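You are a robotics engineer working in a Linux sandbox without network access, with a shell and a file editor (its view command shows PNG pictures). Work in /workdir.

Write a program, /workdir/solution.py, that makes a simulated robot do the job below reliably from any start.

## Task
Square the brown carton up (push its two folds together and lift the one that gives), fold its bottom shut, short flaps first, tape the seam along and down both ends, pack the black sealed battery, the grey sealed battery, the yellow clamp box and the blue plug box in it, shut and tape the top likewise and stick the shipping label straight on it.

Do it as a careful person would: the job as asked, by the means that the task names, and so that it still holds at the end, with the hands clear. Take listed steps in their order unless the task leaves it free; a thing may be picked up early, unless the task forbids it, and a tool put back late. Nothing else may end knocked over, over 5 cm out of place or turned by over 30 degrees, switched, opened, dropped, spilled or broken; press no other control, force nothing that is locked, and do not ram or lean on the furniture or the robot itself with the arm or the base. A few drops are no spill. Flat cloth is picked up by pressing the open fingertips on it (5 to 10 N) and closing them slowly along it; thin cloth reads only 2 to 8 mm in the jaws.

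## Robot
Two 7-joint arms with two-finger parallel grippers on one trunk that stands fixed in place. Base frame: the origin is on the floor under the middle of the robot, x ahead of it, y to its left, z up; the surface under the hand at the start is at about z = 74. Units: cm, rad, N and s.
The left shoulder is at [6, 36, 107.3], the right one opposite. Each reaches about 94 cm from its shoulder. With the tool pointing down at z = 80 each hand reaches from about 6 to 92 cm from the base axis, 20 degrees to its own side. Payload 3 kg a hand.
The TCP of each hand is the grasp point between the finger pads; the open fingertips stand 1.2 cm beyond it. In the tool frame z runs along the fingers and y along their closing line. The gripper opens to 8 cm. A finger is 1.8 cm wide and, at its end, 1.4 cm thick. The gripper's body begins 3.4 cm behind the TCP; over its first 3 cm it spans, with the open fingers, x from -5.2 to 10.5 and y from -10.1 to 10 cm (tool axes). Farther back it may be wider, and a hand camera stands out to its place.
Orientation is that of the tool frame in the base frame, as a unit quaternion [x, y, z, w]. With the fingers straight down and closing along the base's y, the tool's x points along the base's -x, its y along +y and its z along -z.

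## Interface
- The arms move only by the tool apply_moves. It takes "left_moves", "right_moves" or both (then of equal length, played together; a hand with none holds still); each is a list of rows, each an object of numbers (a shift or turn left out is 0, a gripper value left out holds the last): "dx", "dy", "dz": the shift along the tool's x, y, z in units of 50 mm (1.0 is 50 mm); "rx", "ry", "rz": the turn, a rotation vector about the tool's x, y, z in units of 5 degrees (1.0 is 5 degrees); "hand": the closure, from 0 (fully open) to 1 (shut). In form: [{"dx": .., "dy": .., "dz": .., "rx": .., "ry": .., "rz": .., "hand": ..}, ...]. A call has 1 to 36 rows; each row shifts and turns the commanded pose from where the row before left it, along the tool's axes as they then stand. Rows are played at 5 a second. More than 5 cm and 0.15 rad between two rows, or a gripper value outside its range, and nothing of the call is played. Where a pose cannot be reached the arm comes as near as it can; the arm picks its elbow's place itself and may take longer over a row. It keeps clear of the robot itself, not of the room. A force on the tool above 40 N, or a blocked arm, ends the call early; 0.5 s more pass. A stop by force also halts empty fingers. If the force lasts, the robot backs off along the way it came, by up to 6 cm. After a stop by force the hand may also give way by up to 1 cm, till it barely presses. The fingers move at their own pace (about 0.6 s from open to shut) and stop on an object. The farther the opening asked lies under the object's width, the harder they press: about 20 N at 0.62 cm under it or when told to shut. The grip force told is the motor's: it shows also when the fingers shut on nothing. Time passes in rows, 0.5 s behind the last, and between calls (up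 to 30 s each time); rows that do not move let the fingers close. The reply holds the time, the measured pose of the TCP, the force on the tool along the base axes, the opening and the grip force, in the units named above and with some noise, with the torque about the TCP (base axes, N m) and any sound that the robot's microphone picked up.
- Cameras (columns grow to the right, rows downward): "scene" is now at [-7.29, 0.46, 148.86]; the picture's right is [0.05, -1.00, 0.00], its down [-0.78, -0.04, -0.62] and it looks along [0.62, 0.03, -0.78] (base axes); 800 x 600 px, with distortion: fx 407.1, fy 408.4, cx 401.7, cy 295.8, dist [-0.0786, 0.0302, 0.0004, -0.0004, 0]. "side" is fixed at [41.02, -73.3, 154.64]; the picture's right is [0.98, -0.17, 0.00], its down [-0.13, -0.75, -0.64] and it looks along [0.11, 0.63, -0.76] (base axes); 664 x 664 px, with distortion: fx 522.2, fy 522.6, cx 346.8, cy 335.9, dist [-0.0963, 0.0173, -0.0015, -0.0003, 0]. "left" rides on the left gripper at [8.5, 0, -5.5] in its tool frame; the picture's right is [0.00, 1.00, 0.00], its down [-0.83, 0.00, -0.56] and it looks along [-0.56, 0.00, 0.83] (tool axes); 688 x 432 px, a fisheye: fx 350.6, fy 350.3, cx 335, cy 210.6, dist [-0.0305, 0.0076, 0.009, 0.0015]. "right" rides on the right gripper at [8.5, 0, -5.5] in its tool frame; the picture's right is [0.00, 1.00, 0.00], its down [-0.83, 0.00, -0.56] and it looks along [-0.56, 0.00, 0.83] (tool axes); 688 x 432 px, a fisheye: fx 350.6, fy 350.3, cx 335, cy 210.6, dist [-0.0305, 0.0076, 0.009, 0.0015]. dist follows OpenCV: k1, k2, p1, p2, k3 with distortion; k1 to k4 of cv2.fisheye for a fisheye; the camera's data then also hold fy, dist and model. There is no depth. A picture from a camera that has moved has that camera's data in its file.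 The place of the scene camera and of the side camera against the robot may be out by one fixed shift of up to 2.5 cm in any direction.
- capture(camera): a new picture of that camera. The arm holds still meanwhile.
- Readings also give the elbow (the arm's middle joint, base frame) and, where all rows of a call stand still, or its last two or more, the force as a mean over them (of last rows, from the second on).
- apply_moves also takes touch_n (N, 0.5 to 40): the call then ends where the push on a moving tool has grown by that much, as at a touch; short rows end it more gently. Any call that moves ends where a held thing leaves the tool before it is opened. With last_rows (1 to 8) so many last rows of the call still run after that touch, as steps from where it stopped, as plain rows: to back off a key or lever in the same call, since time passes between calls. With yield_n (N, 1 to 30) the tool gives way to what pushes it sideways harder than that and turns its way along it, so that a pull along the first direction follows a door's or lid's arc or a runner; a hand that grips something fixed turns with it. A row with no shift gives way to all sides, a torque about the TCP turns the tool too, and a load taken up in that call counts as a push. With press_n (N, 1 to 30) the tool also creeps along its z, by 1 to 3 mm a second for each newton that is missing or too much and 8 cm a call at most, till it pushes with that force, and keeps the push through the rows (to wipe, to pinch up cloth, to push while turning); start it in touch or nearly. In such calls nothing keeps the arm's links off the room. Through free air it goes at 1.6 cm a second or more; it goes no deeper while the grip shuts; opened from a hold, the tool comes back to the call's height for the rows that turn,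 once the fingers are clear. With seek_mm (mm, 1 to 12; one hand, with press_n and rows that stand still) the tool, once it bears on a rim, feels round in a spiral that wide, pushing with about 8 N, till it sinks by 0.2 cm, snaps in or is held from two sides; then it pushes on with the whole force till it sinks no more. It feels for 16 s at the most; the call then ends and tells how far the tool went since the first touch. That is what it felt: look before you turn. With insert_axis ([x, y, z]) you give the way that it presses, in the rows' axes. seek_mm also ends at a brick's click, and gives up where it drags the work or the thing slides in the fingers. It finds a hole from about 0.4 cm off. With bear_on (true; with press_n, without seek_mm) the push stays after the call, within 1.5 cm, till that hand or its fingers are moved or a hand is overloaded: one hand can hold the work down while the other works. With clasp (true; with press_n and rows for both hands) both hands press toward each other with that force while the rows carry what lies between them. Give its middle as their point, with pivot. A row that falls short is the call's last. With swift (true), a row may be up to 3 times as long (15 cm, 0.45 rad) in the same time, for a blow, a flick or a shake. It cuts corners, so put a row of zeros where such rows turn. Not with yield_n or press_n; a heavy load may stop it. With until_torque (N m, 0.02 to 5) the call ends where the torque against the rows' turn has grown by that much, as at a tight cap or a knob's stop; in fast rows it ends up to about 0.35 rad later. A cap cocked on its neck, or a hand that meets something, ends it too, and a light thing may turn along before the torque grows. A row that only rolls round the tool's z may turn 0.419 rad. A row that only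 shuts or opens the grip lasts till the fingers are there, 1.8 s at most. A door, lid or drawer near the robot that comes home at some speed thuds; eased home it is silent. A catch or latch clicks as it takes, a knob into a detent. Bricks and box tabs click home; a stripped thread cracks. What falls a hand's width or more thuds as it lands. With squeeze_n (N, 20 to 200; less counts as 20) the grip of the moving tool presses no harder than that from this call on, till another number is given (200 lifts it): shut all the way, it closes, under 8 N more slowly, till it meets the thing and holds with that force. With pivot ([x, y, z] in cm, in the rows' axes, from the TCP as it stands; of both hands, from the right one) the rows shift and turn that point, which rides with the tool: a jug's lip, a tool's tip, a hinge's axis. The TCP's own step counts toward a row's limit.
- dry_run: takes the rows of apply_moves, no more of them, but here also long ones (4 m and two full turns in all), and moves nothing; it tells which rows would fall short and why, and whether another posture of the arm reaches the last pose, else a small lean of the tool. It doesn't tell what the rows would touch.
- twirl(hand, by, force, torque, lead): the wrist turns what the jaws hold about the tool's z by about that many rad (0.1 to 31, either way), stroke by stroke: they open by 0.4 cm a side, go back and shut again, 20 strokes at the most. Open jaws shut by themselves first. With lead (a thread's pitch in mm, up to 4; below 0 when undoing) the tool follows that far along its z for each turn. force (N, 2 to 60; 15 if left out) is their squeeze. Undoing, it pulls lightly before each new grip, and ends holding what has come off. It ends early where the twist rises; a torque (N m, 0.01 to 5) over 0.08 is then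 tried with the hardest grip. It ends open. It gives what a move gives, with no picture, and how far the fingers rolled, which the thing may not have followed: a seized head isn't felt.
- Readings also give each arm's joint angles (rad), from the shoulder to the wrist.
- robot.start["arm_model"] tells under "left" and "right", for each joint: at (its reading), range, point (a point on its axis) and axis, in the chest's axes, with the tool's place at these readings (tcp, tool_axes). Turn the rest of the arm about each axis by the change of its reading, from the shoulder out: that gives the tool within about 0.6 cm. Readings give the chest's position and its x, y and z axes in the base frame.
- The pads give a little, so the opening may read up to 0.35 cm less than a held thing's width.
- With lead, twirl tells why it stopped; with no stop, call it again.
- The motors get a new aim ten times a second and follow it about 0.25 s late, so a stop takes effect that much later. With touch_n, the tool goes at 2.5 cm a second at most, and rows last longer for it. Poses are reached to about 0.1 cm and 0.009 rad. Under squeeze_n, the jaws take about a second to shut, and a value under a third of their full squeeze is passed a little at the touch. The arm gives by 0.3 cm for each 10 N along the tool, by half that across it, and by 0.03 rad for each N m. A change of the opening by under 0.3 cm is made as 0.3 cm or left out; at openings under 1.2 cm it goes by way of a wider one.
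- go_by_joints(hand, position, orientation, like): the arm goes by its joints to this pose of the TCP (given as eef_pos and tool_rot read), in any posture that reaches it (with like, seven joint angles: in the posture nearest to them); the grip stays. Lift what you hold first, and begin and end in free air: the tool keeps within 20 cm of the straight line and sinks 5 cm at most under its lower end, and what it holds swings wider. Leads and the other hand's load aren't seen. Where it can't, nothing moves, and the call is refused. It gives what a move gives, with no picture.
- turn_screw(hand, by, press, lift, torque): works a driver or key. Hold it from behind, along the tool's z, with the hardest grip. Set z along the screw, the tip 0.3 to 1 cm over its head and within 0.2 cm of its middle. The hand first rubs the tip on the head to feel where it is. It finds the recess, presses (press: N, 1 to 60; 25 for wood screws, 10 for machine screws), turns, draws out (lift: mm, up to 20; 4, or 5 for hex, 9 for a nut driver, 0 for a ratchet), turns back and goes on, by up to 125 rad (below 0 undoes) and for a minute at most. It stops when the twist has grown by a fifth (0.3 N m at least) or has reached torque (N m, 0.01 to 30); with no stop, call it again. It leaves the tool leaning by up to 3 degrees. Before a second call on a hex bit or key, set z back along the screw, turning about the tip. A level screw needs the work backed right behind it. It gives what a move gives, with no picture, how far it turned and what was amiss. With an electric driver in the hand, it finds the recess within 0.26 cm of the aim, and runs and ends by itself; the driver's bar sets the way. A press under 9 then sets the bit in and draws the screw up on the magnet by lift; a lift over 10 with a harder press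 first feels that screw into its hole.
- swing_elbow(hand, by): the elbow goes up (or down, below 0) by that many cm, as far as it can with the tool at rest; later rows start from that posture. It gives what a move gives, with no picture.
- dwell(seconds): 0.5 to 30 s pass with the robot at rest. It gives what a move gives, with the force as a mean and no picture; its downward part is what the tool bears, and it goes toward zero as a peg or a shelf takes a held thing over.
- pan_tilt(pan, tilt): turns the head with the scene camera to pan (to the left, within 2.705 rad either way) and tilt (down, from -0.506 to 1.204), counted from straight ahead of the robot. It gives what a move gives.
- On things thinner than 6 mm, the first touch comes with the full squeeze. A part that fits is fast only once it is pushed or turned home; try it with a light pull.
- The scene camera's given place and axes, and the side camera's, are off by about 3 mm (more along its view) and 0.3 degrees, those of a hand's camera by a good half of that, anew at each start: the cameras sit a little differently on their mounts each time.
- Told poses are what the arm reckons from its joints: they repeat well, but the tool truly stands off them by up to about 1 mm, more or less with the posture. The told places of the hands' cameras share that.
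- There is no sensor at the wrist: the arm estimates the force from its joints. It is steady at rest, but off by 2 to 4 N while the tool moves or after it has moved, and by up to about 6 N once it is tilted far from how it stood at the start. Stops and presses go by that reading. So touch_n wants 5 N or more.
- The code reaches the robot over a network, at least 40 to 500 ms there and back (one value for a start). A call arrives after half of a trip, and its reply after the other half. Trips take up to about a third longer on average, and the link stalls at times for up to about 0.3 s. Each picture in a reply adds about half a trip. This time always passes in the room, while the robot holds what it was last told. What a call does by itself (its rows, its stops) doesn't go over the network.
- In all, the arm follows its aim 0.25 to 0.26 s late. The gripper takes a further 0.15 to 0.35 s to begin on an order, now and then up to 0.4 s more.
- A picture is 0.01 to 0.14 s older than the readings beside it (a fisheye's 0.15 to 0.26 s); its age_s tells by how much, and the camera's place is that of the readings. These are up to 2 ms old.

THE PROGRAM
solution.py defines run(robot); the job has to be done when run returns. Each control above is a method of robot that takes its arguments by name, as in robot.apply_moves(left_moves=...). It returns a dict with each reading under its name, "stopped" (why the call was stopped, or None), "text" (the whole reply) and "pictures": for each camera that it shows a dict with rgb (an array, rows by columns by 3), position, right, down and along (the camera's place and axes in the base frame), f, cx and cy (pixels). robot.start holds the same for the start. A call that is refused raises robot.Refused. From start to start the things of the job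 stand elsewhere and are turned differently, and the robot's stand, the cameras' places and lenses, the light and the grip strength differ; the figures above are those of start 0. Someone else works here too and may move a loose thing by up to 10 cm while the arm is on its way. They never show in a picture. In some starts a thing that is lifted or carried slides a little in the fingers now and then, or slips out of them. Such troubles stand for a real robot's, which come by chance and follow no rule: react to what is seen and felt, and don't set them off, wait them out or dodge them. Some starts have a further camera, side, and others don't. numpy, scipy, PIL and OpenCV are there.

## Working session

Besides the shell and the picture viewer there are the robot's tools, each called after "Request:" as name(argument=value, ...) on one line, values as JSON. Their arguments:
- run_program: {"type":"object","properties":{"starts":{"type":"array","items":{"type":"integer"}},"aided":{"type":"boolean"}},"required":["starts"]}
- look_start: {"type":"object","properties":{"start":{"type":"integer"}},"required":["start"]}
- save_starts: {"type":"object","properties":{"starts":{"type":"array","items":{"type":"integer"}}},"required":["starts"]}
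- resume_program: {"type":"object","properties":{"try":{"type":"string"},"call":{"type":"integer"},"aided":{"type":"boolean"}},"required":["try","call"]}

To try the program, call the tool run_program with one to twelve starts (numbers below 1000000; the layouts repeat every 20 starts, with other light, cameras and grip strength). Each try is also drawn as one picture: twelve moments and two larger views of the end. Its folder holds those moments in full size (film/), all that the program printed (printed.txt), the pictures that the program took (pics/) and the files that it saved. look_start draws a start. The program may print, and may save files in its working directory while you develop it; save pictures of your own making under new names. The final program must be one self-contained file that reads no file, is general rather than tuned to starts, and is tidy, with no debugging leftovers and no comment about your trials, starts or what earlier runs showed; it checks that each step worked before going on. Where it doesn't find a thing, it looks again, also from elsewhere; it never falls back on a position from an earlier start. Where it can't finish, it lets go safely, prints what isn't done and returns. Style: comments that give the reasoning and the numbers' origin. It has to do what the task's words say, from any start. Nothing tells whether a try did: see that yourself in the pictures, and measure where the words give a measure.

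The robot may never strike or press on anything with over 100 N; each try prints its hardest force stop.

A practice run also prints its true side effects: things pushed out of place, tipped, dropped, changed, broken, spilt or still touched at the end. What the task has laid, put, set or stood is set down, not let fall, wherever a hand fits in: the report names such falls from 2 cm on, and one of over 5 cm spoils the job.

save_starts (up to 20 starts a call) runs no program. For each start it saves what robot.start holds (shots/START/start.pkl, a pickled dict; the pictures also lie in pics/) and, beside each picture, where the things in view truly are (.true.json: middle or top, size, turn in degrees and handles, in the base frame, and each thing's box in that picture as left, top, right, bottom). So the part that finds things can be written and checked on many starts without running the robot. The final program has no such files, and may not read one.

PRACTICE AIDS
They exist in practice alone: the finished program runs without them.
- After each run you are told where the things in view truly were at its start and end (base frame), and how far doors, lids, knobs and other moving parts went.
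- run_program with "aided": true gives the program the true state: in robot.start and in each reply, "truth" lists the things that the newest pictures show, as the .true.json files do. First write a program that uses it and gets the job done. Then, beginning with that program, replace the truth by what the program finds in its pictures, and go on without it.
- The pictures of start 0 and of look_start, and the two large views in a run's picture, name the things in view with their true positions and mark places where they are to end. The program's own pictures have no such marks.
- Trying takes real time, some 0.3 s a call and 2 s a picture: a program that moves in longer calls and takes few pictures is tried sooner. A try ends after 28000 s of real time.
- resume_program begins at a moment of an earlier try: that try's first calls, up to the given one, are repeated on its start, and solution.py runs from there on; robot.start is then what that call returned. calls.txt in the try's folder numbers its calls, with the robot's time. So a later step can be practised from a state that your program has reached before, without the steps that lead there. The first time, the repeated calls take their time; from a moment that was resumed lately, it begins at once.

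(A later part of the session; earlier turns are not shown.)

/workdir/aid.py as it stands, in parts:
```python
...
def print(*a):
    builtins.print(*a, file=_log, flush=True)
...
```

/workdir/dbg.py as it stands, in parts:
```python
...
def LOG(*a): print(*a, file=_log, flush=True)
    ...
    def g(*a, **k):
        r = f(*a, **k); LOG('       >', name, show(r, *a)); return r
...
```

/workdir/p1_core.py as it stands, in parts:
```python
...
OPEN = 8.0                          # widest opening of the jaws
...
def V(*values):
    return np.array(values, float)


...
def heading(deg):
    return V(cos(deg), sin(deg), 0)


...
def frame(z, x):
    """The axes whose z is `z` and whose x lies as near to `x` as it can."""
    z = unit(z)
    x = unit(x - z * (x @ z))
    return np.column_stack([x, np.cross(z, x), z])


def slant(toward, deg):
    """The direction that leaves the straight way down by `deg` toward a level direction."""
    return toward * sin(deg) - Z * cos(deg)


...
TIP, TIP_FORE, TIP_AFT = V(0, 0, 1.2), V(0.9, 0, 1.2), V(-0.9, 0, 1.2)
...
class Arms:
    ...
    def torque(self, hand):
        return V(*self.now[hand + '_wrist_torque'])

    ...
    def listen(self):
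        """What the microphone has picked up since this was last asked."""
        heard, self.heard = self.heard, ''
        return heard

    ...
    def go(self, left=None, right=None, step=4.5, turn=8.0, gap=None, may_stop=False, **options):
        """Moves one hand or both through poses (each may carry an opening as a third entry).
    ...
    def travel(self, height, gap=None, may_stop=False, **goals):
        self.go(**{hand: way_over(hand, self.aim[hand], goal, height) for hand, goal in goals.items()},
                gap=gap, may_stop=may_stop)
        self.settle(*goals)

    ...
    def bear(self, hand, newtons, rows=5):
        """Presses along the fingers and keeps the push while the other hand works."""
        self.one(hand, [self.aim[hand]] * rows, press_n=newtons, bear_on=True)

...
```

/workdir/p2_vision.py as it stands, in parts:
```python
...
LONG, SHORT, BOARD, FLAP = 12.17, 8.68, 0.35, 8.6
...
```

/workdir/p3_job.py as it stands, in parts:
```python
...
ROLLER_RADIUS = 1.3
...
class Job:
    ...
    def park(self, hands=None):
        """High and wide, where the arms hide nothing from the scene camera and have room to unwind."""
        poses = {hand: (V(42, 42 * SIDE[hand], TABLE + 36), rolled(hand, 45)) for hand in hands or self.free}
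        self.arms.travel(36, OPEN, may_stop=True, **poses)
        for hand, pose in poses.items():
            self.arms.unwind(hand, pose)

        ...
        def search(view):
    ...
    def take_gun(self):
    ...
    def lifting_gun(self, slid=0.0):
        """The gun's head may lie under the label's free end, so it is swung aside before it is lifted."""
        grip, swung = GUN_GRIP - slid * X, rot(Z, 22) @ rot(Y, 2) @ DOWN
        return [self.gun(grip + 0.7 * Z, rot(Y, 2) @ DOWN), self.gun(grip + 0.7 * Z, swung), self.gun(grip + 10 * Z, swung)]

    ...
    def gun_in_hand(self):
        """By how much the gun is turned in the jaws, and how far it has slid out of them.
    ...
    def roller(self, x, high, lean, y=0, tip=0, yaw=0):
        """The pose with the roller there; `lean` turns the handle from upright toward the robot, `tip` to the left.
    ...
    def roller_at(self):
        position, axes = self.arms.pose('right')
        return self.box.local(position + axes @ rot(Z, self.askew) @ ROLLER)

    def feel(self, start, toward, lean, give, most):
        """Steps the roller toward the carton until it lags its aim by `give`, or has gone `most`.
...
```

View /workdir/v/a.png

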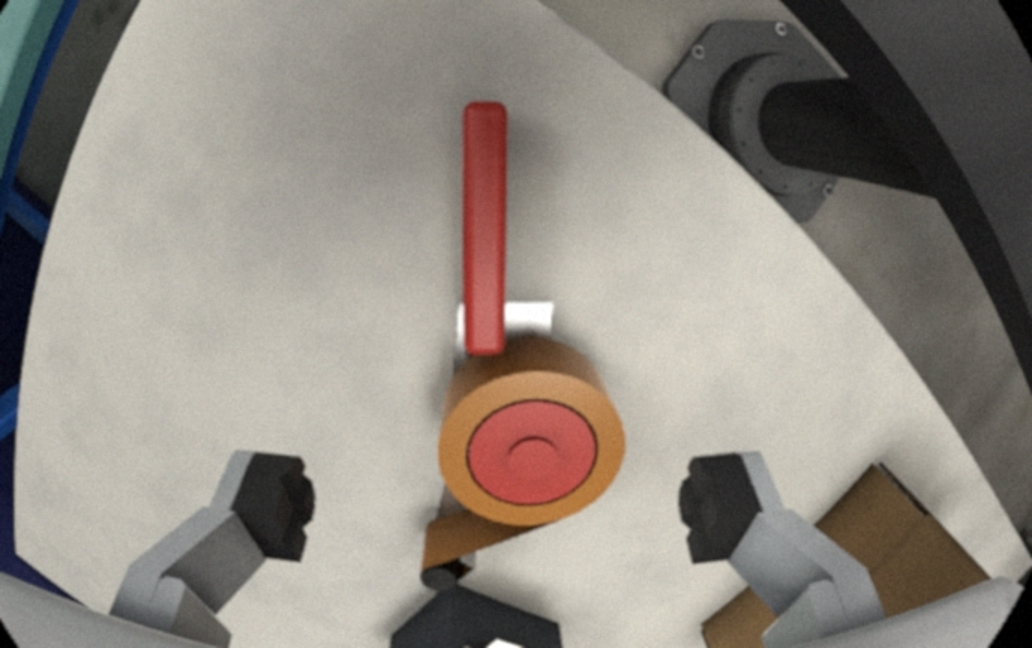

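```bash
cd /workdir && cat > x4.py <<'E'
LEAN=-25
def experiment(j,arms):
    self=j
    j.home=None; j.park(); j.take_gun()
    box, top = self.box, self.crease + 1.5 * BOARD
    wall = LONG + BOARD / 2 + ROLLER_RADIUS
    def on_both_flaps(high):
        return box(V(-7.5, 0, top + high), frame(slant(heading(-52), 33), -heading(-52)), TIP_FORE)
    arms.travel(top + 12, OPEN, left=on_both_flaps(7))
    arms.go(left=on_both_flaps(0.3), step=0.8)
    arms.bear('left', 16)
    straight, self.askew, low = self.gun_in_hand()[0], 0.0, top - 7
    arms.go(right=self.lifting_gun(), step=1.6, turn=6)
    arms.go(right=[self.roller(15, 12, 40, -32, 55), self.roller(17, low + 5, 20, -22, 50), self.roller(17, low + 1, 8, -12, 40),
                   self.roller(17, low, 8, -3, 25), self.roller(wall + 1.6, low, 8)], step=3)
    arms.go(right=self.roller(wall+1.6,low,LEAN))
    self.gun_in_hand()
    touching,met=self.feel(V(wall+1.6,0,low),-X,LEAN,0.15,3.5)
    arms.listen()
    for push in (0.0,0.3,0.6,1.0,1.5,2.0):
        far=touching[0]-push
        arms.go(right=[self.roller(touching[0],low,LEAN),self.roller(far,low,LEAN)],step=0.4)
        LOG('PUSH',push,'lag',round(self.roller_at()[0]-far,2))
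        arms.go(right=self.roller(far,low+2.6,LEAN),step=0.6)
        if 'rip' in arms.listen(): LOG('HOLD',push); break
        arms.go(right=self.roller(touching[0]+0.5,low+2.6,LEAN),step=1)
    self.gun_in_hand()
E
./mk x=x4.py 098_start116 4
```

```text
try 098_start116 call 131
```

Request:
resume_program(try="098_start116", call=131, aided=true)

```text
start 116: the program crashed; ended at 318 s after 0 calls; force stops 0; side effects: none; picture: runs/099_start116/film.png
truly, at the start (base frame, cm): brown carton middle [51.6, 8.9, 74.2], turned -57.0 degrees; black sealed battery middle [45.4, 43.0, 76.9], turned -89.0 degrees; brown carton inside top [47.8, 6.5, 82.8], turned -57.0 degrees; grey sealed battery middle [73.4, 20.7, 76.9], turned 62.0 degrees; yellow clamp box middle [75.2, 6.4, 76.0], turned -44.0 degrees; blue plug box middle [69.4, 36.3, 76.2], turned -73.0 degrees; shipping label middle [71.3, -21.8, 81.5], turned -90.0 degrees; brown carton back bottom flap middle [52.9, -10.5, 75.2], turned to 0.0 degrees (shut 90.0, open 0.0); brown carton back wall middle [60.8, -5.4, 75.2], turned to 178.0 degrees (shut 90.0, open 0.0); brown carton front bottom flap middle [43.7, 3.8, 74.2], turned to 0.0 degrees (shut 90.0, open 0.0); brown carton left bottom flap middle [42.1, 7.0, 74.9], turned to 0.0 degrees (shut 90.0, open 0.0); brown carton left wall middle [49.7, 11.9, 74.9], turned to 2.0 degrees (shut 90.0, open 0.0); brown carton back top flap middle [68.7, -0.3, 75.2], turned to 0.0 degrees (shut 90.0, open 0.0); red tape gun middle [49.5, -35.6, 76.9], turned 35.0 degrees; brown carton front top flap middle [59.5, 14.0, 74.2], turned to 0.0 degrees (shut 90.0, open 0.0); brown carton left top flap middle [57.2, 16.7, 74.9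], turned to 0.0 degrees (shut 90.0, open 0.0)
truly, at the end (base frame, cm): brown carton middle [52.1, 15.8, 87.6], turned 180.0 degrees; black sealed battery middle [74.1, 44.0, 76.9], turned 0.0 degrees; brown carton inside top [52.1, 7.2, 92.1], turned 180.0 degrees; grey sealed battery middle [62.4, 49.9, 76.9], turned 180.0 degrees; yellow clamp box middle [52.1, 50.9, 76.0], turned 0.0 degrees; blue plug box middle [73.0, 31.8, 76.2], turned -90.0 degrees; shipping label middle [71.3, -21.8, 81.5], turned -90.0 degrees; brown carton front bottom flap middle [52.1, 12.4, 95.3], turned to 52.9 degrees (shut 90.0, open 0.0); brown carton back bottom flap middle [51.7, 1.8, 95.4], turned to 50.7 degrees (shut 90.0, open 0.0); brown carton right bottom flap middle [44.0, 7.1, 92.5], turned to 88.2 degrees (shut 90.0, open 0.0); brown carton back wall middle [51.7, -1.5, 87.6], turned to 91.2 degrees (shut 90.0, open 0.0); brown carton left bottom flap middle [59.8, 7.2, 92.4], turned to 88.3 degrees (shut 90.0, open 0.0); brown carton right wall middle [39.7, 7.2, 87.6], turned to 88.8 degrees (shut 90.0, open 0.0); brown carton left wall middle [64.1, 7.1, 87.6], turned to 88.8 degrees (shut 90.0, open 0.0); brown carton front top flap middle [52.1, 15.7, 78.3], turned to 1.9 degrees (shut 90.0, open 0.0); brown carton back top flap middle [51.7, -1.5, 78.3], turned to 0.5 degrees (shut 90.0, open 0.0)
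truly, parts that move: brown carton back bottom flap turns from 90 (shut) to 0 (open) degrees: 0 at the start, -63.2 to 88.4 on the way, 50.7 at the end; brown carton back wall turns from 90 (shut) to 0 (open) degrees: 178 at the start, 45 to 178 on the way, 91.2 at the end; brown carton front bottom flap turns from 90 (shut) to 0 (open) degrees: 0 at the start, -0.1 to 90.3 on the way, 52.9 at the end; brown carton left bottom flap turns from 90 (shut) to 0 (open) degrees: 0 at the start, 0 to 114.8 on the way, 88.3 at the end; brown carton left wall turns from 90 (shut) to 0 (open) degrees: 2 at the start, 2 to 135 on the way, 88.8 at the end; brown carton back top flap turns from 90 (shut) to 0 (open) degrees: 0 at the start, 0 to 3.5 on the way, 0.5 at the end; brown carton front top flap turns from 90 (shut) to 0 (open) degrees: 0 at the start, -0.5 to 2.6 on the way, 1.9 at the end; brown carton left top flap turns from 90 (shut) to 0 (open) degrees: 0 at the start, 0 to 0.3 on the way, 0.3 at the end
 98, in _run_module_code
  File "<frozen runpy>", line 88, in _run_code
  File "solution.py", line 2142, in <module>
    RESUME = {'step': 4, 't': 318.4, 'state': {'shift': ['#A', [0.5335229638960332, 2.0950444692695784, -0.5776783979823127]], 'edges': [31.5, 107.5, -69.0, 69.0], 'flat': ['#P', 51.7721929099999, 15.09436588629475, -88.23197329639817, 1], 'gun': ['#P', 49.59963105609569, -35.19151889433754, 35.70584958177031, 1], 'label': ['#P', 71.27406218290723, -21.52506435135072, -0.19448157445405162, 1], 'leaflet': ['#P', 84.55577726775577, 7.9027479936199505, -4.03118962338509, 1], 'items': {'yellow clamp box': ['#I', 'yellow clamp box', ['#P', 52.0, 51.0, 180.0, 1], [8.5, 5.0, 4.0]], 'blue plug box': ['#I', 'blue plug box', ['#P', 73.0, 32.0, 90.0, 1], [8.0, 4.5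, 4.5]], 'black sealed battery': ['#I', 'black sealed battery', ['#P', 74.0, 44.0, 0.0, 1], [9.7, 4.3, 5.2]], 'grey sealed battery': ['#I', 'grey sealed battery', ['#P', 62.0, 50.0, 180.0, 1], [9.7, 2.5, 5.2]]}, 'start': ['#P', 52.0, 15.0, -90.0, 1], 'station': ['#P', 52.0, 7.0, 0.0, 1], 'box': ['#P', 51.83720978051174, 7.457931236438794, -0.0806510497275535, 1], 'crease': 18.3, 'flaps': [52.456196754846566, 50.39816924902887, 89.0, 89.0], 'filled': inf, 'opened': 93.93865251644118, 'home': None, 'askew': 0.0, 'free': ['left', 'right']}}
                                                                                                                                                                                                                                                                                                                                                                                                                                                                                                                                                                                                                                                                                                                                                                                                                                                                                                                                                                                                                                                                                                                                                           ^^^
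NameError: name 'inf' is not defined. Did you mean: 'int'?
```

```bash
cd /workdir && sed -i "s/'RESUME = %r\\\\nLAST/'inf = math.inf\\\\nRESUME = %r\\\\nLAST/" mk && grep -n "inf =" mk && ./mk x=x4.py 098_start116 4
```

```text
13:    src+=open('/workdir/dbg.py').read()+'inf = math.inf\nRESUME = %r\nLAST = %d\n'%(res,last)
try 098_start116 call 131
```

Request:
resume_program(try="098_start116", call=131, aided=true)

```text
start 116: the program ran to its end; ended at 388 s after 41 calls; force stops 0; side effects: pk carton back bottom is still touched; pk carton front bottom is still touched; pk gun is still touched; picture: runs/100_start116/film.png
truly, at the start (base frame, cm): brown carton middle [51.6, 8.9, 74.2], turned -57.0 degrees; black sealed battery middle [45.4, 43.0, 76.9], turned -89.0 degrees; brown carton inside top [47.8, 6.5, 82.8], turned -57.0 degrees; grey sealed battery middle [73.4, 20.7, 76.9], turned 62.0 degrees; yellow clamp box middle [75.2, 6.4, 76.0], turned -44.0 degrees; blue plug box middle [69.4, 36.3, 76.2], turned -73.0 degrees; shipping label middle [71.3, -21.8, 81.5], turned -90.0 degrees; brown carton back bottom flap middle [52.9, -10.5, 75.2], turned to 0.0 degrees (shut 90.0, open 0.0); brown carton back wall middle [60.8, -5.4, 75.2], turned to 178.0 degrees (shut 90.0, open 0.0); brown carton front bottom flap middle [43.7, 3.8, 74.2], turned to 0.0 degrees (shut 90.0, open 0.0); brown carton left bottom flap middle [42.1, 7.0, 74.9], turned to 0.0 degrees (shut 90.0, open 0.0); brown carton left wall middle [49.7, 11.9, 74.9], turned to 2.0 degrees (shut 90.0, open 0.0); brown carton back top flap middle [68.7, -0.3, 75.2], turned to 0.0 degrees (shut 90.0, open 0.0); red tape gun middle [49.5, -35.6,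 76.9], turned 35.0 degrees; brown carton front top flap middle [59.5, 14.0, 74.2], turned to 0.0 degrees (shut 90.0, open 0.0); brown carton left top flap middle [57.2, 16.7, 74.9], turned to 0.0 degrees (shut 90.0, open 0.0)
truly, at the end (base frame, cm): brown carton middle [52.3, 15.6, 87.6], turned 180.0 degrees; black sealed battery middle [74.1, 44.0, 76.9], turned 0.0 degrees; grey sealed battery middle [62.4, 49.9, 76.9], turned 180.0 degrees; yellow clamp box middle [52.1, 50.9, 76.0], turned 0.0 degrees; blue plug box middle [73.0, 31.8, 76.2], turned -90.0 degrees; shipping label middle [71.3, -21.8, 81.5], turned -90.0 degrees; brown carton right bottom flap middle [44.2, 6.9, 92.3], turned to 90.0 degrees (shut 90.0, open 0.0); red tape gun middle [76.0, 7.4, 98.2], turned -179.0 degrees; brown carton right wall middle [39.9, 6.9, 87.6], turned to 88.7 degrees (shut 90.0, open 0.0); brown carton back bottom flap middle [51.9, 2.6, 92.7], turned to 90.3 degrees (shut 90.0, open 0.0); brown carton front bottom flap middle [52.3, 11.3, 92.7], turned to 90.3 degrees (shut 90.0, open 0.0); brown carton back wall middle [51.9, -1.8, 87.6], turned to 91.3 degrees (shut 90.0, open 0.0); brown carton left bottom flap middle [59.9, 7.0, 92.3], turned to 90.0 degrees (shut 90.0, open 0.0); brown carton right top flap middle [39.9, 7.0, 78.6], turned to -0.0 degrees (shut 90.0, open 0.0); brown carton left wall middle [64.2, 6.9, 87.6], turned to 88.7 degrees (shut 90.0, open 0.0); brown carton back top flap middle [51.9, -1.6, 78.3], turned to 2.4 degrees (shut 90.0, open 0.0)
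truly, parts that move: brown carton back bottom flap turns from 90 (shut) to 0 (open) degrees: 0 at the start, 0 to 90.3 on the way, 90.3 at the end; brown carton back wall turns from 90 (shut) to 0 (open) degrees: 178 at the start, 91.2 to 178 on the way, 91.3 at the end; brown carton front bottom flap turns from 90 (shut) to 0 (open) degrees: 0 at the start, 0 to 90.3 on the way, 90.3 at the end; brown carton left bottom flap turns from 90 (shut) to 0 (open) degrees: 0 at the start, 0 to 90 on the way, 90 at the end; brown carton left wall turns from 90 (shut) to 0 (open) degrees: 2 at the start, 2 to 88.8 on the way, 88.7 at the end; brown carton back top flap turns from 90 (shut) to 0 (open) degrees: 0 at the start, 0 to 2.4 on the way, 2.4 at the end; brown carton front top flap turns from 90 (shut) to 0 (open) degrees: 0 at the start, 0 to 1.9 on the way, 1.9 at the end; brown carton left top flap turns from 90 (shut) to 0 (open) degrees: 0 at the start, 0 to 0 on the way, 0 at the end
```

```bash
cd /workdir && d=$(ls -d runs/* | tail -1); echo $d; awk '/gun_in_hand/{n++} n>=2' $d/log.txt | sed -E 's/B\[[^ ]* //; s/w=8.//' | cut -c1-170
```

```text
runs/100_start116
       > gun_in_hand [-0.9  0. ]
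 354.1 feel:913 R[76.9,7.3,99.9] F[-0,1,-4] g2.2/21N Gh[-0.1,-0.1,0.1]/-180/t90   
 354.9 feel:913 R[76.5,7.3,99.9] F[-0,2,-5] g2.2/20N Gh[-0.0,-0.1,0.1]/-180/t90   
 355.7 feel:913 R[76.2,7.3,99.8] F[-0,1,-4] g2.2/21N Gh[-0.1,-0.1,0.1]/-180/t90   
 356.6 feel:913 R[75.8,7.3,99.9] F[0,1,-4] g2.2/21N Gh[-0.0,-0.1,0.1]/-180/t90   
 357.4 feel:913 R[75.6,7.3,99.8] F[3,2,-5] g2.2/21N Gh[-0.0,-0.1,0.0]/180/t90   
       > feel (array([13.64,  0.  , 11.82]), np.True_, array([13.89, -0.16, 11.67]))
 358.5 experiment:1355 R[75.6,7.3,99.8] F[3,2,-5] g2.2/20N   
PUSH 0.0 lag 0.25
 360.1 experiment:1357 R[75.5,7.3,102.4] F[1,0,-5] g2.2/20N Gh[-0.0,-0.1,0.0]/-180/t90   
 360.9 experiment:1359 R[76.0,7.4,102.5] F[-1,2,-5] g2.2/21N Gh[-0.1,-0.1,0.0]/-180/t90   
 363.2 experiment:1355 R[75.2,7.3,99.8] F[4,2,-4] g2.2/21N Gh[-0.1,-0.1,-0.0]/180/t90   
PUSH 0.3 lag 0.27
 364.8 experiment:1357 R[75.2,7.3,102.4] F[4,2,-6] g2.2/21N Gh[-0.0,-0.1,0.0]/180/t90   
 365.6 experiment:1359 R[76.0,7.4,102.4] F[-2,3,-5] g2.2/21N Gh[-0.1,-0.1,-0.0]/-180/t90   
 368.1 experiment:1355 R[75.0,7.3,99.8] F[4,2,-4] g2.2/21N Gh[-0.1,0.0,0.1]/180/t90   
PUSH 0.6 lag 0.34
 369.7 experiment:1357 R[75.0,7.3,102.4] F[3,2,-6] g2.3/20N Gh[-0.0,0.1,0.0]/180/t90   
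 370.8 experiment:1359 R[75.8,7.4,102.4] F[-1,1,-4] g2.2/20N Gh[-0.2,-0.0,-0.0]/-180/t90   
 373.4 experiment:1355 R[74.6,7.3,99.8] F[6,1,-5] g2.3/21N Gh[-0.1,0.1,0.1]/-180/t90   
PUSH 1.0 lag 0.32
 375.0 experiment:1357 R[74.5,7.3,102.4] F[2,3,-6] g2.3/21N Gh[-0.1,0.1,0.0]/-180/t90   
 376.1 experiment:1359 R[75.8,7.4,102.4] F[1,1,-5] g2.2/21N Gh[-0.3,-0.1,0.0]/-180/t90   
 378.9 experiment:1355 R[74.0,7.3,99.8] F[5,2,-5] g2.4/21N Gh[-0.3,0.3,0.0]/-179/t90   
PUSH 1.5 lag 0.29
 380.5 experiment:1357 R[74.0,7.3,102.3] F[3,1,-5] g2.4/20N   
 381.8 experiment:1359 R[75.9,7.4,102.4] F[-0,1,-5] g2.2/21N Gh[-0.6,-0.1,0.1]/-179/t90   
 384.8 experiment:1355 R[73.5,7.3,99.7] F[5,2,-5] g2.5/21N Gh[-0.5,0.4,0.1]/-178/t89   
PUSH 2.0 lag 0.27
 386.4 experiment:1357 R[73.5,7.3,102.3] F[5,2,-6] g2.5/20N   
 387.7 experiment:1359 R[75.9,7.4,102.4] F[-0,2,-4] g2.2/20N Gh[-0.9,-0.0,-0.0]/-179/t89   
 387.7 gun_in_han:876 PIC ['right']
       > gun_in_hand [-1.8  0. ]
```

```bash
cd /workdir && python3 - <<'E'
s=open('x4.py').read()
s=s[:s.index("    for push in")].replace('LEAN=-25','LEAN=8')+'''    for back,push in ((1.0,0.8),(1.5,1.2),(2,1.6),(2.5,2.2)):
        far=touching[0]-push
        arms.go(right=self.roller(touching[0]+back,low,LEAN),step=1)
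        arms.go(right=self.roller(far,low,LEAN),step=4.9)
        LOG('PUSH',push,'lag',round(self.roller_at()[0]-far,2))
        arms.go(right=self.roller(far,low+2.6,LEAN),step=0.6)
        if 'rip' in arms.listen(): LOG('HOLD',push); break
        arms.go(right=self.roller(touching[0]+0.5,low+2.6,LEAN),step=1)
    self.gun_in_hand()
'''
open('x4.py','w').write(s)
E
./mk x=x4.py 098_start116 4
cat > lx <<'E'
#!/bin/bash
d=$(ls -d runs/* | tail -1); echo $d; awk "/$1/{n++} n>=${2:-1}" $d/log.txt | sed -E 's/B\[[^ ]* //; s/w=[89].//; s/J\[.*\]//; s/ +/ /g' | cut -c1-${3:-150}
E
chmod +x lx
```

```text
try 098_start116 call 131
```

Request:
resume_program(try="098_start116", call=131, aided=true)

```text
start 116: the program ran to its end; ended at 378 s after 40 calls; force stops 0; side effects: pk carton back bottom is still touched; pk carton front bottom is still touched; pk gun is still touched; picture: runs/101_start116/film.png
truly, at the start (base frame, cm): brown carton middle [51.6, 8.9, 74.2], turned -57.0 degrees; black sealed battery middle [45.4, 43.0, 76.9], turned -89.0 degrees; brown carton inside top [47.8, 6.5, 82.8], turned -57.0 degrees; grey sealed battery middle [73.4, 20.7, 76.9], turned 62.0 degrees; yellow clamp box middle [75.2, 6.4, 76.0], turned -44.0 degrees; blue plug box middle [69.4, 36.3, 76.2], turned -73.0 degrees; shipping label middle [71.3, -21.8, 81.5], turned -90.0 degrees; brown carton back bottom flap middle [52.9, -10.5, 75.2], turned to 0.0 degrees (shut 90.0, open 0.0); brown carton back wall middle [60.8, -5.4, 75.2], turned to 178.0 degrees (shut 90.0, open 0.0); brown carton front bottom flap middle [43.7, 3.8, 74.2], turned to 0.0 degrees (shut 90.0, open 0.0); brown carton left bottom flap middle [42.1, 7.0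, 74.9], turned to 0.0 degrees (shut 90.0, open 0.0); brown carton left wall middle [49.7, 11.9, 74.9], turned to 2.0 degrees (shut 90.0, open 0.0); brown carton back top flap middle [68.7, -0.3, 75.2], turned to 0.0 degrees (shut 90.0, open 0.0); red tape gun middle [49.5, -35.6, 76.9], turned 35.0 degrees; brown carton front top flap middle [59.5, 14.0, 74.2], turned to 0.0 degrees (shut 90.0, open 0.0); brown carton left top flap middle [57.2, 16.7, 74.9], turned to 0.0 degrees (shut 90.0, open 0.0)
truly, at the end (base frame, cm): brown carton middle [52.3, 15.7, 87.6], turned 180.0 degrees; black sealed battery middle [74.1, 44.0, 76.9], turned 0.0 degrees; grey sealed battery middle [62.4, 49.9, 76.9], turned 180.0 degrees; yellow clamp box middle [52.1, 50.9, 76.0], turned 0.0 degrees; blue plug box middle [73.0, 31.8, 76.2], turned -90.0 degrees; shipping label middle [71.3, -21.8, 81.5], turned -90.0 degrees; brown carton right bottom flap middle [44.2, 6.9, 92.3], turned to 90.0 degrees (shut 90.0, open 0.0); red tape gun middle [69.0, 7.5, 102.3], turned -5.0 degrees; brown carton right wall middle [39.9, 7.0, 87.6], turned to 88.7 degrees (shut 90.0, open 0.0); brown carton back bottom flap middle [51.9, 2.6, 92.7], turned to 90.3 degrees (shut 90.0, open 0.0); brown carton front bottom flap middle [52.3, 11.3, 92.7], turned to 90.3 degrees (shut 90.0, open 0.0); brown carton back wall middle [51.9, -1.7, 87.6], turned to 91.3 degrees (shut 90.0, open 0.0); brown carton left bottom flap middle [60.0, 7.1, 92.3], turned to 90.0 degrees (shut 90.0, open 0.0); brown carton right top flap middle [39.9, 7.0, 78.6], turned to -0.0 degrees (shut 90.0, open 0.0); brown carton left wall middle [64.3, 7.0, 87.6], turned to 88.7 degrees (shut 90.0, open 0.0); brown carton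 back top flap middle [51.9, -1.6, 78.3], turned to 2.0 degrees (shut 90.0, open 0.0)
truly, parts that move: brown carton back bottom flap turns from 90 (shut) to 0 (open) degrees: 0 at the start, 0 to 90.3 on the way, 90.3 at the end; brown carton back wall turns from 90 (shut) to 0 (open) degrees: 178 at the start, 91.2 to 178 on the way, 91.3 at the end; brown carton front bottom flap turns from 90 (shut) to 0 (open) degrees: 0 at the start, 0 to 90.3 on the way, 90.3 at the end; brown carton left bottom flap turns from 90 (shut) to 0 (open) degrees: 0 at the start, 0 to 90 on the way, 90 at the end; brown carton left wall turns from 90 (shut) to 0 (open) degrees: 2 at the start, 2 to 88.8 on the way, 88.7 at the end; brown carton back top flap turns from 90 (shut) to 0 (open) degrees: 0 at the start, 0 to 2.3 on the way, 2 at the end; brown carton front top flap turns from 90 (shut) to 0 (open) degrees: 0 at the start, 0 to 1.9 on the way, 1.9 at the end; brown carton left top flap turns from 90 (shut) to 0 (open) degrees: 0 at the start, 0 to 0 on the way, 0 at the end
```

```bash
cd /workdir && ./lx '> feel'
```

```text
runs/101_start116
 > feel (array([13.76, 0. , 11.82]), np.True_, array([ 1.399e+01, -1.000e-02, 1.179e+01]))
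 358.4 experiment:1355 R[67.3,7.5,103.0] F[-0,1,-5] g2.2/20N Gh[0.0,-0.1,0.0]/2/t90 
 359.2 experiment:1356 R[65.7,7.4,103.0] F[4,1,-5] g2.2/20N Gh[-0.1,0.0,0.0]/0/t90 
PUSH 0.8 lag 0.49
 360.9 experiment:1358 R[65.7,7.4,105.7] F[3,2,-6] g2.2/21N Gh[0.0,-0.0,0.0]/0/t90 
 361.9 experiment:1360 R[66.9,7.4,105.5] F[-1,1,-6] g2.2/20N Gh[-0.1,-0.1,0.1]/1/t90 
 363.1 experiment:1355 R[67.8,7.5,103.1] F[-1,2,-4] g2.2/20N Gh[-0.2,-0.0,-0.0]/1/t90 
 364.0 experiment:1356 R[65.3,7.4,103.0] F[4,2,-4] g2.3/21N Gh[-0.1,0.1,-0.0]/-1/t90 
PUSH 1.2 lag 0.46
 365.6 experiment:1358 R[65.2,7.3,105.6] F[2,2,-6] g2.3/20N Gh[-0.1,0.1,0.1]/-2/t90 
 366.6 experiment:1360 R[66.8,7.5,105.6] F[-1,2,-5] g2.2/21N Gh[-0.2,-0.1,0.0]/-2/t90 
 368.1 experiment:1355 R[68.4,7.5,103.0] F[-0,2,-4] g2.2/21N 
 368.9 experiment:1356 R[65.0,7.3,103.1] F[8,2,-3] g2.3/20N Gh[-0.2,0.1,-0.0]/-1/t90 
PUSH 1.6 lag 0.59
 370.5 experiment:1358 R[64.9,7.3,105.5] F[2,2,-6] g2.3/20N Gh[-0.2,0.2,-0.0]/-2/t90 
 371.8 experiment:1360 R[66.8,7.4,105.5] F[-2,2,-5] g2.2/21N Gh[-0.4,-0.1,0.0]/-2/t90 
 373.4 experiment:1355 R[68.8,7.4,103.0] F[0,1,-5] g2.2/20N Gh[-0.4,-0.1,0.1]/-2/t90 
 374.5 experiment:1356 R[64.4,7.3,103.1] F[7,3,-2] g2.4/21N Gh[-0.4,0.3,0.0]/-2/t90 
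PUSH 2.2 lag 0.59
 376.2 experiment:1358 R[64.2,7.4,105.5] F[4,1,-6] g2.4/20N Gh[-0.3,0.3,0.0]/-3/t89 
 377.4 experiment:1360 R[66.7,7.5,105.5] F[-1,2,-4] g2.2/21N Gh[-0.8,-0.0,0.0]/-5/t89 
 377.4 gun_in_han:876 PIC ['right']
 > gun_in_hand [0. 0.]
```

```bash
cd /workdir && awk '/> take_gun/{n++} n==2' runs/098_start112/log.txt | sed -n 9,36p | sed -E 's/B\[[^ ]* //; s/w=[89].//; s/J\[.*\]//; s/ +/ /g' | cut -c1-190; grep -h "rip\|snap" runs/098_start112/log.txt | sed -E 's/.*  ([a-z].*)/\1/' | grep -o "[a-z ,;]*\(rip\|snap\).*" | sort | uniq -c | sort -rn | head
```

```text
 785.4 gun_in_han:876 PIC ['right']
 > gun_in_hand [0.9 0. ]
 786.4 feel:913 R[63.6,7.0,94.8] F[0,-4,-6] g2.2/30N Gh[-0.1,-0.1,-0.0]/-1/t90 
 787.2 feel:913 R[63.2,7.0,94.8] F[1,-3,-6] g2.2/30N Gh[-0.0,-0.1,-0.0]/-1/t90 
 788.0 feel:913 R[62.9,7.0,94.8] F[1,-5,-6] g2.2/29N Gh[-0.1,-0.1,-0.0]/-1/t90 
 788.9 feel:913 R[62.6,7.0,94.7] F[1,-4,-6] g2.2/30N Gh[-0.1,-0.1,0.0]/-1/t90 
 789.6 feel:913 R[62.3,7.0,94.8] F[3,-3,-6] g2.2/30N Gh[-0.1,-0.2,-0.0]/-1/t90 
 > feel (array([13.53, 0. , 3.47]), np.True_, array([13.83, 0.11, 3.53]))
 790.5 run_tape:947 R[62.3,7.0,94.8] F[3,-3,-6] g2.2/30N 
 791.5 feel:913 R[61.8,6.9,94.9] F[5,-2,-6] g2.2/30N Gh[-0.0,-0.1,-0.0]/-2/t90 rip 
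 792.2 feel:913 R[61.6,6.9,94.9] F[5,-2,-6] g2.2/30N Gh[-0.0,-0.0,0.1]/-2/t90 
 793.0 feel:913 R[61.4,6.9,94.9] F[5,-4,-5] g2.2/30N Gh[-0.1,-0.0,0.1]/-2/t90 
 793.9 feel:913 R[61.3,6.9,94.8] F[6,-4,-5] g2.2/30N Gh[-0.1,0.0,0.0]/-1/t90 
 > feel (array([12.33, 0. , 3.47]), np.True_, array([13.17, -0.17, 3.53]))
 795.5 run_tape:949 R[61.2,6.9,97.4] F[3,-3,-6] g2.2/29N Gh[0.0,0.0,0.1]/1/t90 rip, snap, rip 
 798.9 run_tape:955 R[60.6,7.0,103.5] F[0,-4,-6] g2.2/30N Gh[-0.1,-0.0,0.1]/1/t90 rip 
 799.7 feel:913 R[60.6,7.0,103.2] F[-0,-3,-4] g2.2/30N Gh[-0.1,-0.1,0.1]/1/t90 
 800.5 feel:913 R[60.6,7.0,103.0] F[1,-4,-2] g2.2/29N rip 
 801.3 feel:913 R[60.6,7.0,103.0] F[0,-3,3] g2.2/30N Gh[-0.2,-0.1,0.1]/1/t90 
 > feel (array([11.93, 0. , 11.5 ]), np.True_, array([ 1.192e+01, -1.000e-02, 1.176e+01]))
 804.5 run_tape:958 R[52.3,7.0,103.0] F[1,-2,3] g2.2/29N Gh[-0.1,-0.1,0.1]/1/t90 rip, rip 
 807.3 run_tape:961 L[46.1,13.1,89.7] F[1,-0,2] g8.0 Gh[-0.2,-0.1,0.1]/2/t90 
 808.8 run_tape:963 L[45.9,13.3,86.3] F[-1,-1,3] g8.0 
 810.4 run_tape:964 L[45.9,13.0,85.9] F[-4,6,12] g8.0 
 818.2 run_tape:966 R[28.4,6.9,99.3] F[2,-2,2] g2.2/30N Gh[-0.1,-0.0,0.1]/0/t90 rip, rip, rip, rip 
 822.2 run_tape:966 R[19.7,7.0,93.3] F[1,-3,-3] g2.2/29N Gh[-0.1,-0.1,0.0]/0/t90 rip 
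 822.2 gun_in_han:876 PIC ['right']
 > gun_in_hand [1.3 0. ]
     10  rip 
      2  snap 
      2  rip, snap, rip 
      2  rip, rip, rip, rip 
      2  rip, rip 
      1 rip 
```

```bash
cd /workdir && python3 - <<'E'
import re,glob
for f in sorted(glob.glob('runs/0[789]*/log.txt')):
    L=open(f).read().split('\n')
    for i,l in enumerate(L):
        m=re.search(r'> feel \(array\(\[\s*(1[2-4]\.\d+),\s*0\.\s*,\s*([34]\.\d+)',l)
        if m and 'run_tape' in L[i+1] and 'feel' in L[i+2]:
            s=''; j=i+1; 
            while j<len(L) and '> feel' not in L[j]:
                q=re.search(r'R\[([\d.]+),.*?F\[(-?\d+),.*?g(2\.\d)/(\d+)N',L[j])
                if q: s+=' %s(F%s g%s)%s'%(q[1],q[2],q[3],'*RIP*' if 'rip' in L[j] else '')
                j+=1
            if q: print(f[5:-8],q[4]+'N',s,'|',L[j+1].split(']')[-1].strip())
E
```

```text
072_start1 31N  65.1(F5 g2.2) 64.7(F7 g2.2)*RIP* 64.5(F6 g2.2) 64.3(F7 g2.3) 64.2(F9 g2.3) | /1/t90 w=88 snap, rip, rip
072_start2 21N  66.0(F-4 g2.2) 65.5(F-3 g2.2)*RIP* 65.2(F-2 g2.2) 65.0(F-1 g2.3) 64.7(F-2 g2.3) 64.4(F-2 g2.3) 64.2(F-1 g2.4) 64.0(F0 g2.4) 64.0(F0 g2.4) | /9/t93 w=88 snap, rip, rip
072_start3 24N  66.4(F2 g2.2) 66.0(F4 g2.2)*RIP* 65.7(F5 g2.2) 65.5(F5 g2.2) 65.3(F5 g2.2) 65.1(F6 g2.3) 64.9(F6 g2.3) 64.7(F6 g2.3) 64.5(F7 g2.3) 64.4(F9 g2.4) | /10/t93 w=89 snap, rip, rip
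072_start6 24N  66.2(F1 g2.2) 65.8(F3 g2.2)*RIP* 65.5(F6 g2.2) 65.4(F4 g2.2) | /6/t91 w=88 snap, rip, rip
075_start11 34N  66.2(F2 g2.2) 65.8(F5 g2.2)*RIP* 65.6(F5 g2.2) | /2/t90 w=88 snap, rip, rip
075_start7 21N  65.3(F6 g2.2) 64.9(F8 g2.2)*RIP* 64.6(F9 g2.2) 64.4(F8 g2.3) 64.1(F8 g2.3) 63.9(F9 g2.3) 63.7(F8 g2.3) 63.5(F8 g2.4) 63.4(F9 g2.4) | /10/t93 w=88 snap, rip, rip
075_start8 41N  66.1(F4 g2.2) 65.7(F7 g2.2)*RIP* | /9/t92 w=88 snap, rip, rip
075_start9 21N  66.0(F3 g2.2) 65.5(F4 g2.2)*RIP* 65.2(F6 g2.3) 64.9(F4 g2.3) 64.6(F5 g2.3) 64.3(F5 g2.4) 64.1(F5 g2.4) 64.0(F7 g2.4) | /13/t94 w=88 snap, rip, rip
075_start9 20N  66.0(F3 g2.2) 65.6(F4 g2.2)*RIP* 65.3(F4 g2.2) 65.0(F5 g2.3) 64.8(F4 g2.3) 64.5(F5 g2.3) 64.3(F6 g2.4) 64.1(F7 g2.4) 64.0(F8 g2.4) | /12/t93 w=88 snap, rip
079_start13 26N  66.1(F7 g2.2) 65.7(F8 g2.2)*RIP* 65.4(F9 g2.2) 65.2(F7 g2.3)*RIP* 64.9(F9 g2.3) 64.7(F9 g2.3) 64.5(F9 g2.3) 64.3(F10 g2.3) 64.2(F12 g2.4) | /14/t94 w=87 snap, rip, rip
079_start18 44N  66.3(F2 g2.2) 66.0(F7 g2.2)*RIP* | /6/t91 w=87 snap, rip, rip
079_start5 44N  66.2(F4 g2.2) 65.8(F7 g2.2) 65.7(F7 g2.2) | /1/t90 w=87 snap, rip, rip
095_start39 41N  65.8(F7 g2.2) 65.4(F9 g2.2)*RIP* | rip, snap, rip
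095_start4 42N  66.6(F-0 g2.2) 66.2(F4 g2.2) | rip, snap, rip
095_start9 21N  66.0(F3 g2.2) 65.5(F5 g2.2)*RIP* 65.2(F4 g2.2) 64.9(F4 g2.3) 64.7(F4 g2.3) 64.4(F6 g2.3) 64.2(F6 g2.4) 64.1(F7 g2.4) 64.1(F7 g2.4) | rip, snap, rip
098_start112 30N  62.3(F3 g2.2) 61.8(F5 g2.2)*RIP* 61.6(F5 g2.2) 61.4(F5 g2.2) 61.3(F6 g2.2) | rip, snap, rip
098_start114 28N  66.5(F1 g2.2) 66.0(F3 g2.2)*RIP* 65.8(F4 g2.2) 65.6(F4 g2.2) | rip, snap, rip
098_start117 38N  66.2(F2 g2.2) 65.8(F5 g2.2)*RIP* 65.5(F6 g2.2) 65.4(F7 g2.2) | rip, snap, rip
098_start119 23N  66.5(F-0 g2.2) 66.0(F1 g2.2)*RIP* 65.8(F2 g2.2) 65.6(F2 g2.2) 65.4(F2 g2.3) 65.2(F2 g2.3) 65.0(F2 g2.3) 64.9(F3 g2.3) | rip, snap, rip
098_start120 37N  66.2(F1 g2.2) 65.7(F4 g2.2)*RIP* 65.5(F4 g2.2) | rip, snap, rip
```

```bash
cd /workdir && python3 - <<'E'
s=open('x4.py').read()
s=s[:s.index("    arms.go(right=self.roller(wall+1.6,low,LEAN))")]+'''    touching,met=self.feel(V(wall+1.6,0,low),-X,LEAN,0.2,3.5)
    arms.listen()
    for yaw,push in ((-5,0.5),(5,0.5),(-5,1.0),(5,1.0),(-5,1.6),(5,1.6)):
        far=touching[0]-push
        arms.go(right=self.roller(touching[0]+.5,low,LEAN,0,0,yaw),step=1)
        arms.go(right=self.roller(far,low,LEAN,0,0,yaw),step=.5)
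        LOG('PUSH',yaw,push,'lag',round(self.roller_at()[0]-far,2),arms.torque('right'))
        arms.go(right=self.roller(far,low+2.6,LEAN,0,0,yaw),step=0.6)
        LOG('   UP lag',round(self.roller_at()[0]-far,2),arms.torque('right'))
        if 'rip' in arms.listen(): LOG('HOLD',push); break
        arms.go(right=self.roller(touching[0]+0.5,low+2.6,LEAN,0,0,yaw),step=1)
    self.gun_in_hand()
'''
open('x4.py','w').write(s)
E
./mk x=x4.py 098_start116 4
```

```text
try 098_start116 call 131
```

Request:
resume_program(try="098_start116", call=131, aided=true)

```text
start 116: the program ran to its end; ended at 381 s after 41 calls; force stops 0; side effects: pk carton back bottom is still touched; pk carton front bottom is still touched; pk gun is still touched; picture: runs/102_start116/film.png
truly, at the start (base frame, cm): brown carton middle [51.6, 8.9, 74.2], turned -57.0 degrees; black sealed battery middle [45.4, 43.0, 76.9], turned -89.0 degrees; brown carton inside top [47.8, 6.5, 82.8], turned -57.0 degrees; grey sealed battery middle [73.4, 20.7, 76.9], turned 62.0 degrees; yellow clamp box middle [75.2, 6.4, 76.0], turned -44.0 degrees; blue plug box middle [69.4, 36.3, 76.2], turned -73.0 degrees; shipping label middle [71.3, -21.8, 81.5], turned -90.0 degrees; brown carton back bottom flap middle [52.9, -10.5, 75.2], turned to 0.0 degrees (shut 90.0, open 0.0); brown carton back wall middle [60.8, -5.4, 75.2], turned to 178.0 degrees (shut 90.0, open 0.0); brown carton front bottom flap middle [43.7, 3.8, 74.2], turned to 0.0 degrees (shut 90.0, open 0.0); brown carton left bottom flap middle [42.1, 7.0, 74.9], turned to 0.0 degrees (shut 90.0, open 0.0); brown carton left wall middle [49.7, 11.9, 74.9], turned to 2.0 degrees (shut 90.0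, open 0.0); brown carton back top flap middle [68.7, -0.3, 75.2], turned to 0.0 degrees (shut 90.0, open 0.0); red tape gun middle [49.5, -35.6, 76.9], turned 35.0 degrees; brown carton front top flap middle [59.5, 14.0, 74.2], turned to 0.0 degrees (shut 90.0, open 0.0); brown carton left top flap middle [57.2, 16.7, 74.9], turned to 0.0 degrees (shut 90.0, open 0.0)
truly, at the end (base frame, cm): brown carton middle [52.3, 15.7, 87.6], turned 180.0 degrees; black sealed battery middle [74.1, 44.0, 76.9], turned 0.0 degrees; grey sealed battery middle [62.4, 49.9, 76.9], turned 180.0 degrees; yellow clamp box middle [52.1, 50.9, 76.0], turned 0.0 degrees; blue plug box middle [73.0, 31.8, 76.2], turned -90.0 degrees; shipping label middle [71.3, -21.8, 81.5], turned -90.0 degrees; brown carton right bottom flap middle [44.2, 6.9, 92.3], turned to 90.0 degrees (shut 90.0, open 0.0); red tape gun middle [67.5, 7.1, 102.9], turned -3.0 degrees; brown carton right wall middle [39.9, 7.0, 87.6], turned to 88.7 degrees (shut 90.0, open 0.0); brown carton back bottom flap middle [51.9, 2.6, 92.7], turned to 90.3 degrees (shut 90.0, open 0.0); brown carton front bottom flap middle [52.3, 11.3, 92.7], turned to 90.3 degrees (shut 90.0, open 0.0); brown carton back wall middle [51.9, -1.7, 87.6], turned to 91.3 degrees (shut 90.0, open 0.0); brown carton left bottom flap middle [60.0, 7.0, 92.3], turned to 90.0 degrees (shut 90.0, open 0.0); brown carton right top flap middle [39.9, 7.0, 78.6], turned to -0.0 degrees (shut 90.0, open 0.0); brown carton back top flap middle [51.9, -1.5, 78.3], turned to 2.5 degrees (shut 90.0, open 0.0); brown carton front top flap middle [52.3, 15.6, 78.3], turned to 0.5 degrees (shut 90.0, open 0.0)
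truly, parts that move: brown carton back bottom flap turns from 90 (shut) to 0 (open) degrees: 0 at the start, 0 to 90.3 on the way, 90.3 at the end; brown carton back wall turns from 90 (shut) to 0 (open) degrees: 178 at the start, 91.2 to 178 on the way, 91.3 at the end; brown carton front bottom flap turns from 90 (shut) to 0 (open) degrees: 0 at the start, 0 to 90.3 on the way, 90.3 at the end; brown carton left bottom flap turns from 90 (shut) to 0 (open) degrees: 0 at the start, 0 to 90 on the way, 90 at the end; brown carton left wall turns from 90 (shut) to 0 (open) degrees: 2 at the start, 2 to 88.8 on the way, 88.7 at the end; brown carton back top flap turns from 90 (shut) to 0 (open) degrees: 0 at the start, 0 to 2.5 on the way, 2.5 at the end; brown carton front top flap turns from 90 (shut) to 0 (open) degrees: 0 at the start, 0 to 1.9 on the way, 0.5 at the end; brown carton left top flap turns from 90 (shut) to 0 (open) degrees: 0 at the start, 0 to 0 on the way, 0 at the end
```

```bash
cd /workdir && ./lx '> feel' | grep -v "experiment:13[0-9][0-9] .*XXX" | grep "PUSH\|UP\|HOLD\|rip"
```

```text
PUSH -5 0.5 lag 0.55 [ 0.38 -0.92 -0.01]
 UP lag 0.47 [ 0.39 -0.89 -0.15]
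PUSH 5 0.5 lag 0.48 [ 0.49 -0.91 -0.3 ]
 UP lag 0.43 [ 0.26 -0.87 -0.19]
PUSH -5 1.0 lag 0.48 [ 0.35 -0.91 -0.21]
 UP lag 0.47 [ 0.28 -0.94 -0.16]
PUSH 5 1.0 lag 0.51 [ 0.42 -0.84 -0.07]
 UP lag 0.48 [ 0.33 -0.76 -0.35]
PUSH -5 1.6 lag 0.64 [ 0.44 -0.99 0.01]
 380.5 experiment:1356 R[65.1,7.3,105.6] F[3,1,-5] g2.3/20N Gh[-0.2,0.1,0.0]/-3/t90 rip 
 UP lag 0.58 [ 0.28 -0.86 -0.25]
HOLD 1.6
```

```bash
cd /workdir && python3 - <<'E'
s=open('x4.py').read()
s=s.replace("((-5,0.5),(5,0.5),(-5,1.0),(5,1.0),(-5,1.6),(5,1.6))","[(y,p) for p in (0.1,0.3,0.45,0.6,0.75,0.9,1.1) for y in (0,-6)]").replace("    touching,met","    LOG('FREE',arms.torque('right'),self.roller_at()[0]-wall-1.6)\n    touching,met")
open('x4.py','w').write(s)
E
./mk x=x4.py 098_start117 4
```

```text
try 098_start117 call 119
```

Request:
resume_program(try="098_start117", call=119, aided=true)

```text
start 117: the program ran to its end; ended at 347 s after 32 calls; force stops 0; side effects: pk carton back bottom is still touched; pk carton front bottom is still touched; pk gun is still touched; picture: runs/103_start117/film.png
truly, at the start (base frame, cm): brown carton middle [58.0, 8.5, 74.2], turned -90.0 degrees; black sealed battery middle [62.9, 36.3, 76.9], turned -64.0 degrees; brown carton inside top [53.5, 8.5, 82.8], turned -90.0 degrees; grey sealed battery middle [57.7, 46.6, 76.9], turned 5.0 degrees; yellow clamp box middle [77.5, 18.4, 76.0], turned 23.0 degrees; blue plug box middle [76.4, 39.7, 76.2], turned -89.0 degrees; shipping label middle [75.5, -30.0, 81.5], turned -90.0 degrees; brown carton back bottom flap middle [48.6, -8.5, 75.2], turned to 0.0 degrees (shut 90.0, open 0.0); brown carton right bottom flap middle [49.0, -12.0, 74.5], turned to -0.0 degrees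 (shut 90.0, open 0.0); brown carton back wall middle [58.0, -8.5, 75.2], turned to 178.0 degrees (shut 90.0, open 0.0); brown carton right wall middle [58.0, -12.0, 74.5], turned to 2.0 degrees (shut 90.0, open 0.0); brown carton front bottom flap middle [48.6, 8.5, 74.2], turned to 0.0 degrees (shut 90.0, open 0.0); brown carton left bottom flap middle [49.0, 12.0, 74.9], turned to 0.0 degrees (shut 90.0, open 0.0); brown carton back top flap middle [67.4, -8.5, 75.2], turned to 0.0 degrees (shut 90.0, open 0.0); brown carton right top flap middle [67.0, -12.0, 74.5], turned to -0.0 degrees (shut 90.0, open 0.0); brown carton left wall middle [58.0, 12.0, 74.9], turned to 2.0 degrees (shut 90.0, open 0.0)
truly, at the end (base frame, cm): brown carton middle [52.6, 15.8, 87.6], turned 180.0 degrees; black sealed battery middle [69.0, 46.9, 76.9], turned -90.0 degrees; brown carton inside top [52.5, 7.1, 92.1], turned 180.0 degrees; grey sealed battery middle [72.1, 30.8, 76.9], turned -90.0 degrees; yellow clamp box middle [57.0, 49.0, 76.0], turned 0.0 degrees; blue plug box middle [76.4, 39.7, 76.2], turned -89.0 degrees; shipping label middle [75.5, -30.0, 81.5], turned -90.0 degrees; brown carton right bottom flap middle [44.4, 7.1, 92.3], turned to 90.0 degrees (shut 90.0, open 0.0); red tape gun middle [68.5, 6.9, 103.0], turned -2.0 degrees; brown carton right wall middle [40.1, 7.2, 87.6], turned to 88.2 degrees (shut 90.0, open 0.0); brown carton back bottom flap middle [52.0, 2.8, 92.7], turned to 90.3 degrees (shut 90.0, open 0.0); brown carton front bottom flap middle [52.6, 11.5, 92.7], turned to 90.3 degrees (shut 90.0, open 0.0); brown carton back wall middle [52.0, -1.5, 87.6], turned to 91.8 degrees (shut 90.0, open 0.0); brown carton left bottom flap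 middle [60.2, 7.2, 92.3], turned to 90.0 degrees (shut 90.0, open 0.0); brown carton right top flap middle [40.1, 7.2, 78.6], turned to -0.0 degrees (shut 90.0, open 0.0); brown carton left wall middle [64.5, 7.1, 87.6], turned to 88.2 degrees (shut 90.0, open 0.0)
truly, parts that move: brown carton back bottom flap turns from 90 (shut) to 0 (open) degrees: 0 at the start, -63.4 to 90.3 on the way, 90.3 at the end; brown carton right bottom flap turns from 90 (shut) to 0 (open) degrees: -0 at the start, -0 to 115.9 on the way, 90 at the end; brown carton back wall turns from 90 (shut) to 0 (open) degrees: 178 at the start, 46.1 to 178 on the way, 91.8 at the end; brown carton right wall turns from 90 (shut) to 0 (open) degrees: 2 at the start, 2 to 133.9 on the way, 88.2 at the end; brown carton front bottom flap turns from 90 (shut) to 0 (open) degrees: 0 at the start, -0.2 to 90.3 on the way, 90.3 at the end; brown carton left bottom flap turns from 90 (shut) to 0 (open) degrees: 0 at the start, 0 to 114.2 on the way, 90 at the end; brown carton back top flap turns from 90 (shut) to 0 (open) degrees: 0 at the start, -0.3 to 3.1 on the way, 2.1 at the end; brown carton right top flap turns from 90 (shut) to 0 (open) degrees: -0 at the start, -0 to -0 on the way, -0 at the end
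```

```bash
cd /workdir && ./lx 'FREE' | grep "FREE\|PUSH\|UP\|HOLD\|rip"
```

```text
FREE [0.46 0.08 0.55] -0.06444417653858325
PUSH 0 0.1 lag 0.3 [ 0.35 -0.5 0.72]
 UP lag 0.24 [ 0.43 -0.6 0.63]
PUSH -6 0.1 lag 0.34 [ 0.59 -0.42 0.79]
 UP lag 0.39 [ 0.37 -0.38 0.58]
PUSH 0 0.3 lag 0.5 [ 0.68 -0.63 0.65]
 346.7 experiment:1357 R[66.3,7.0,105.5] F[4,-2,-1] g2.2/38N Gh[-0.1,-0.1,-0.0]/-2/t90 rip 
 UP lag 0.46 [ 0.35 -0.47 0.63]
HOLD 0.3
```

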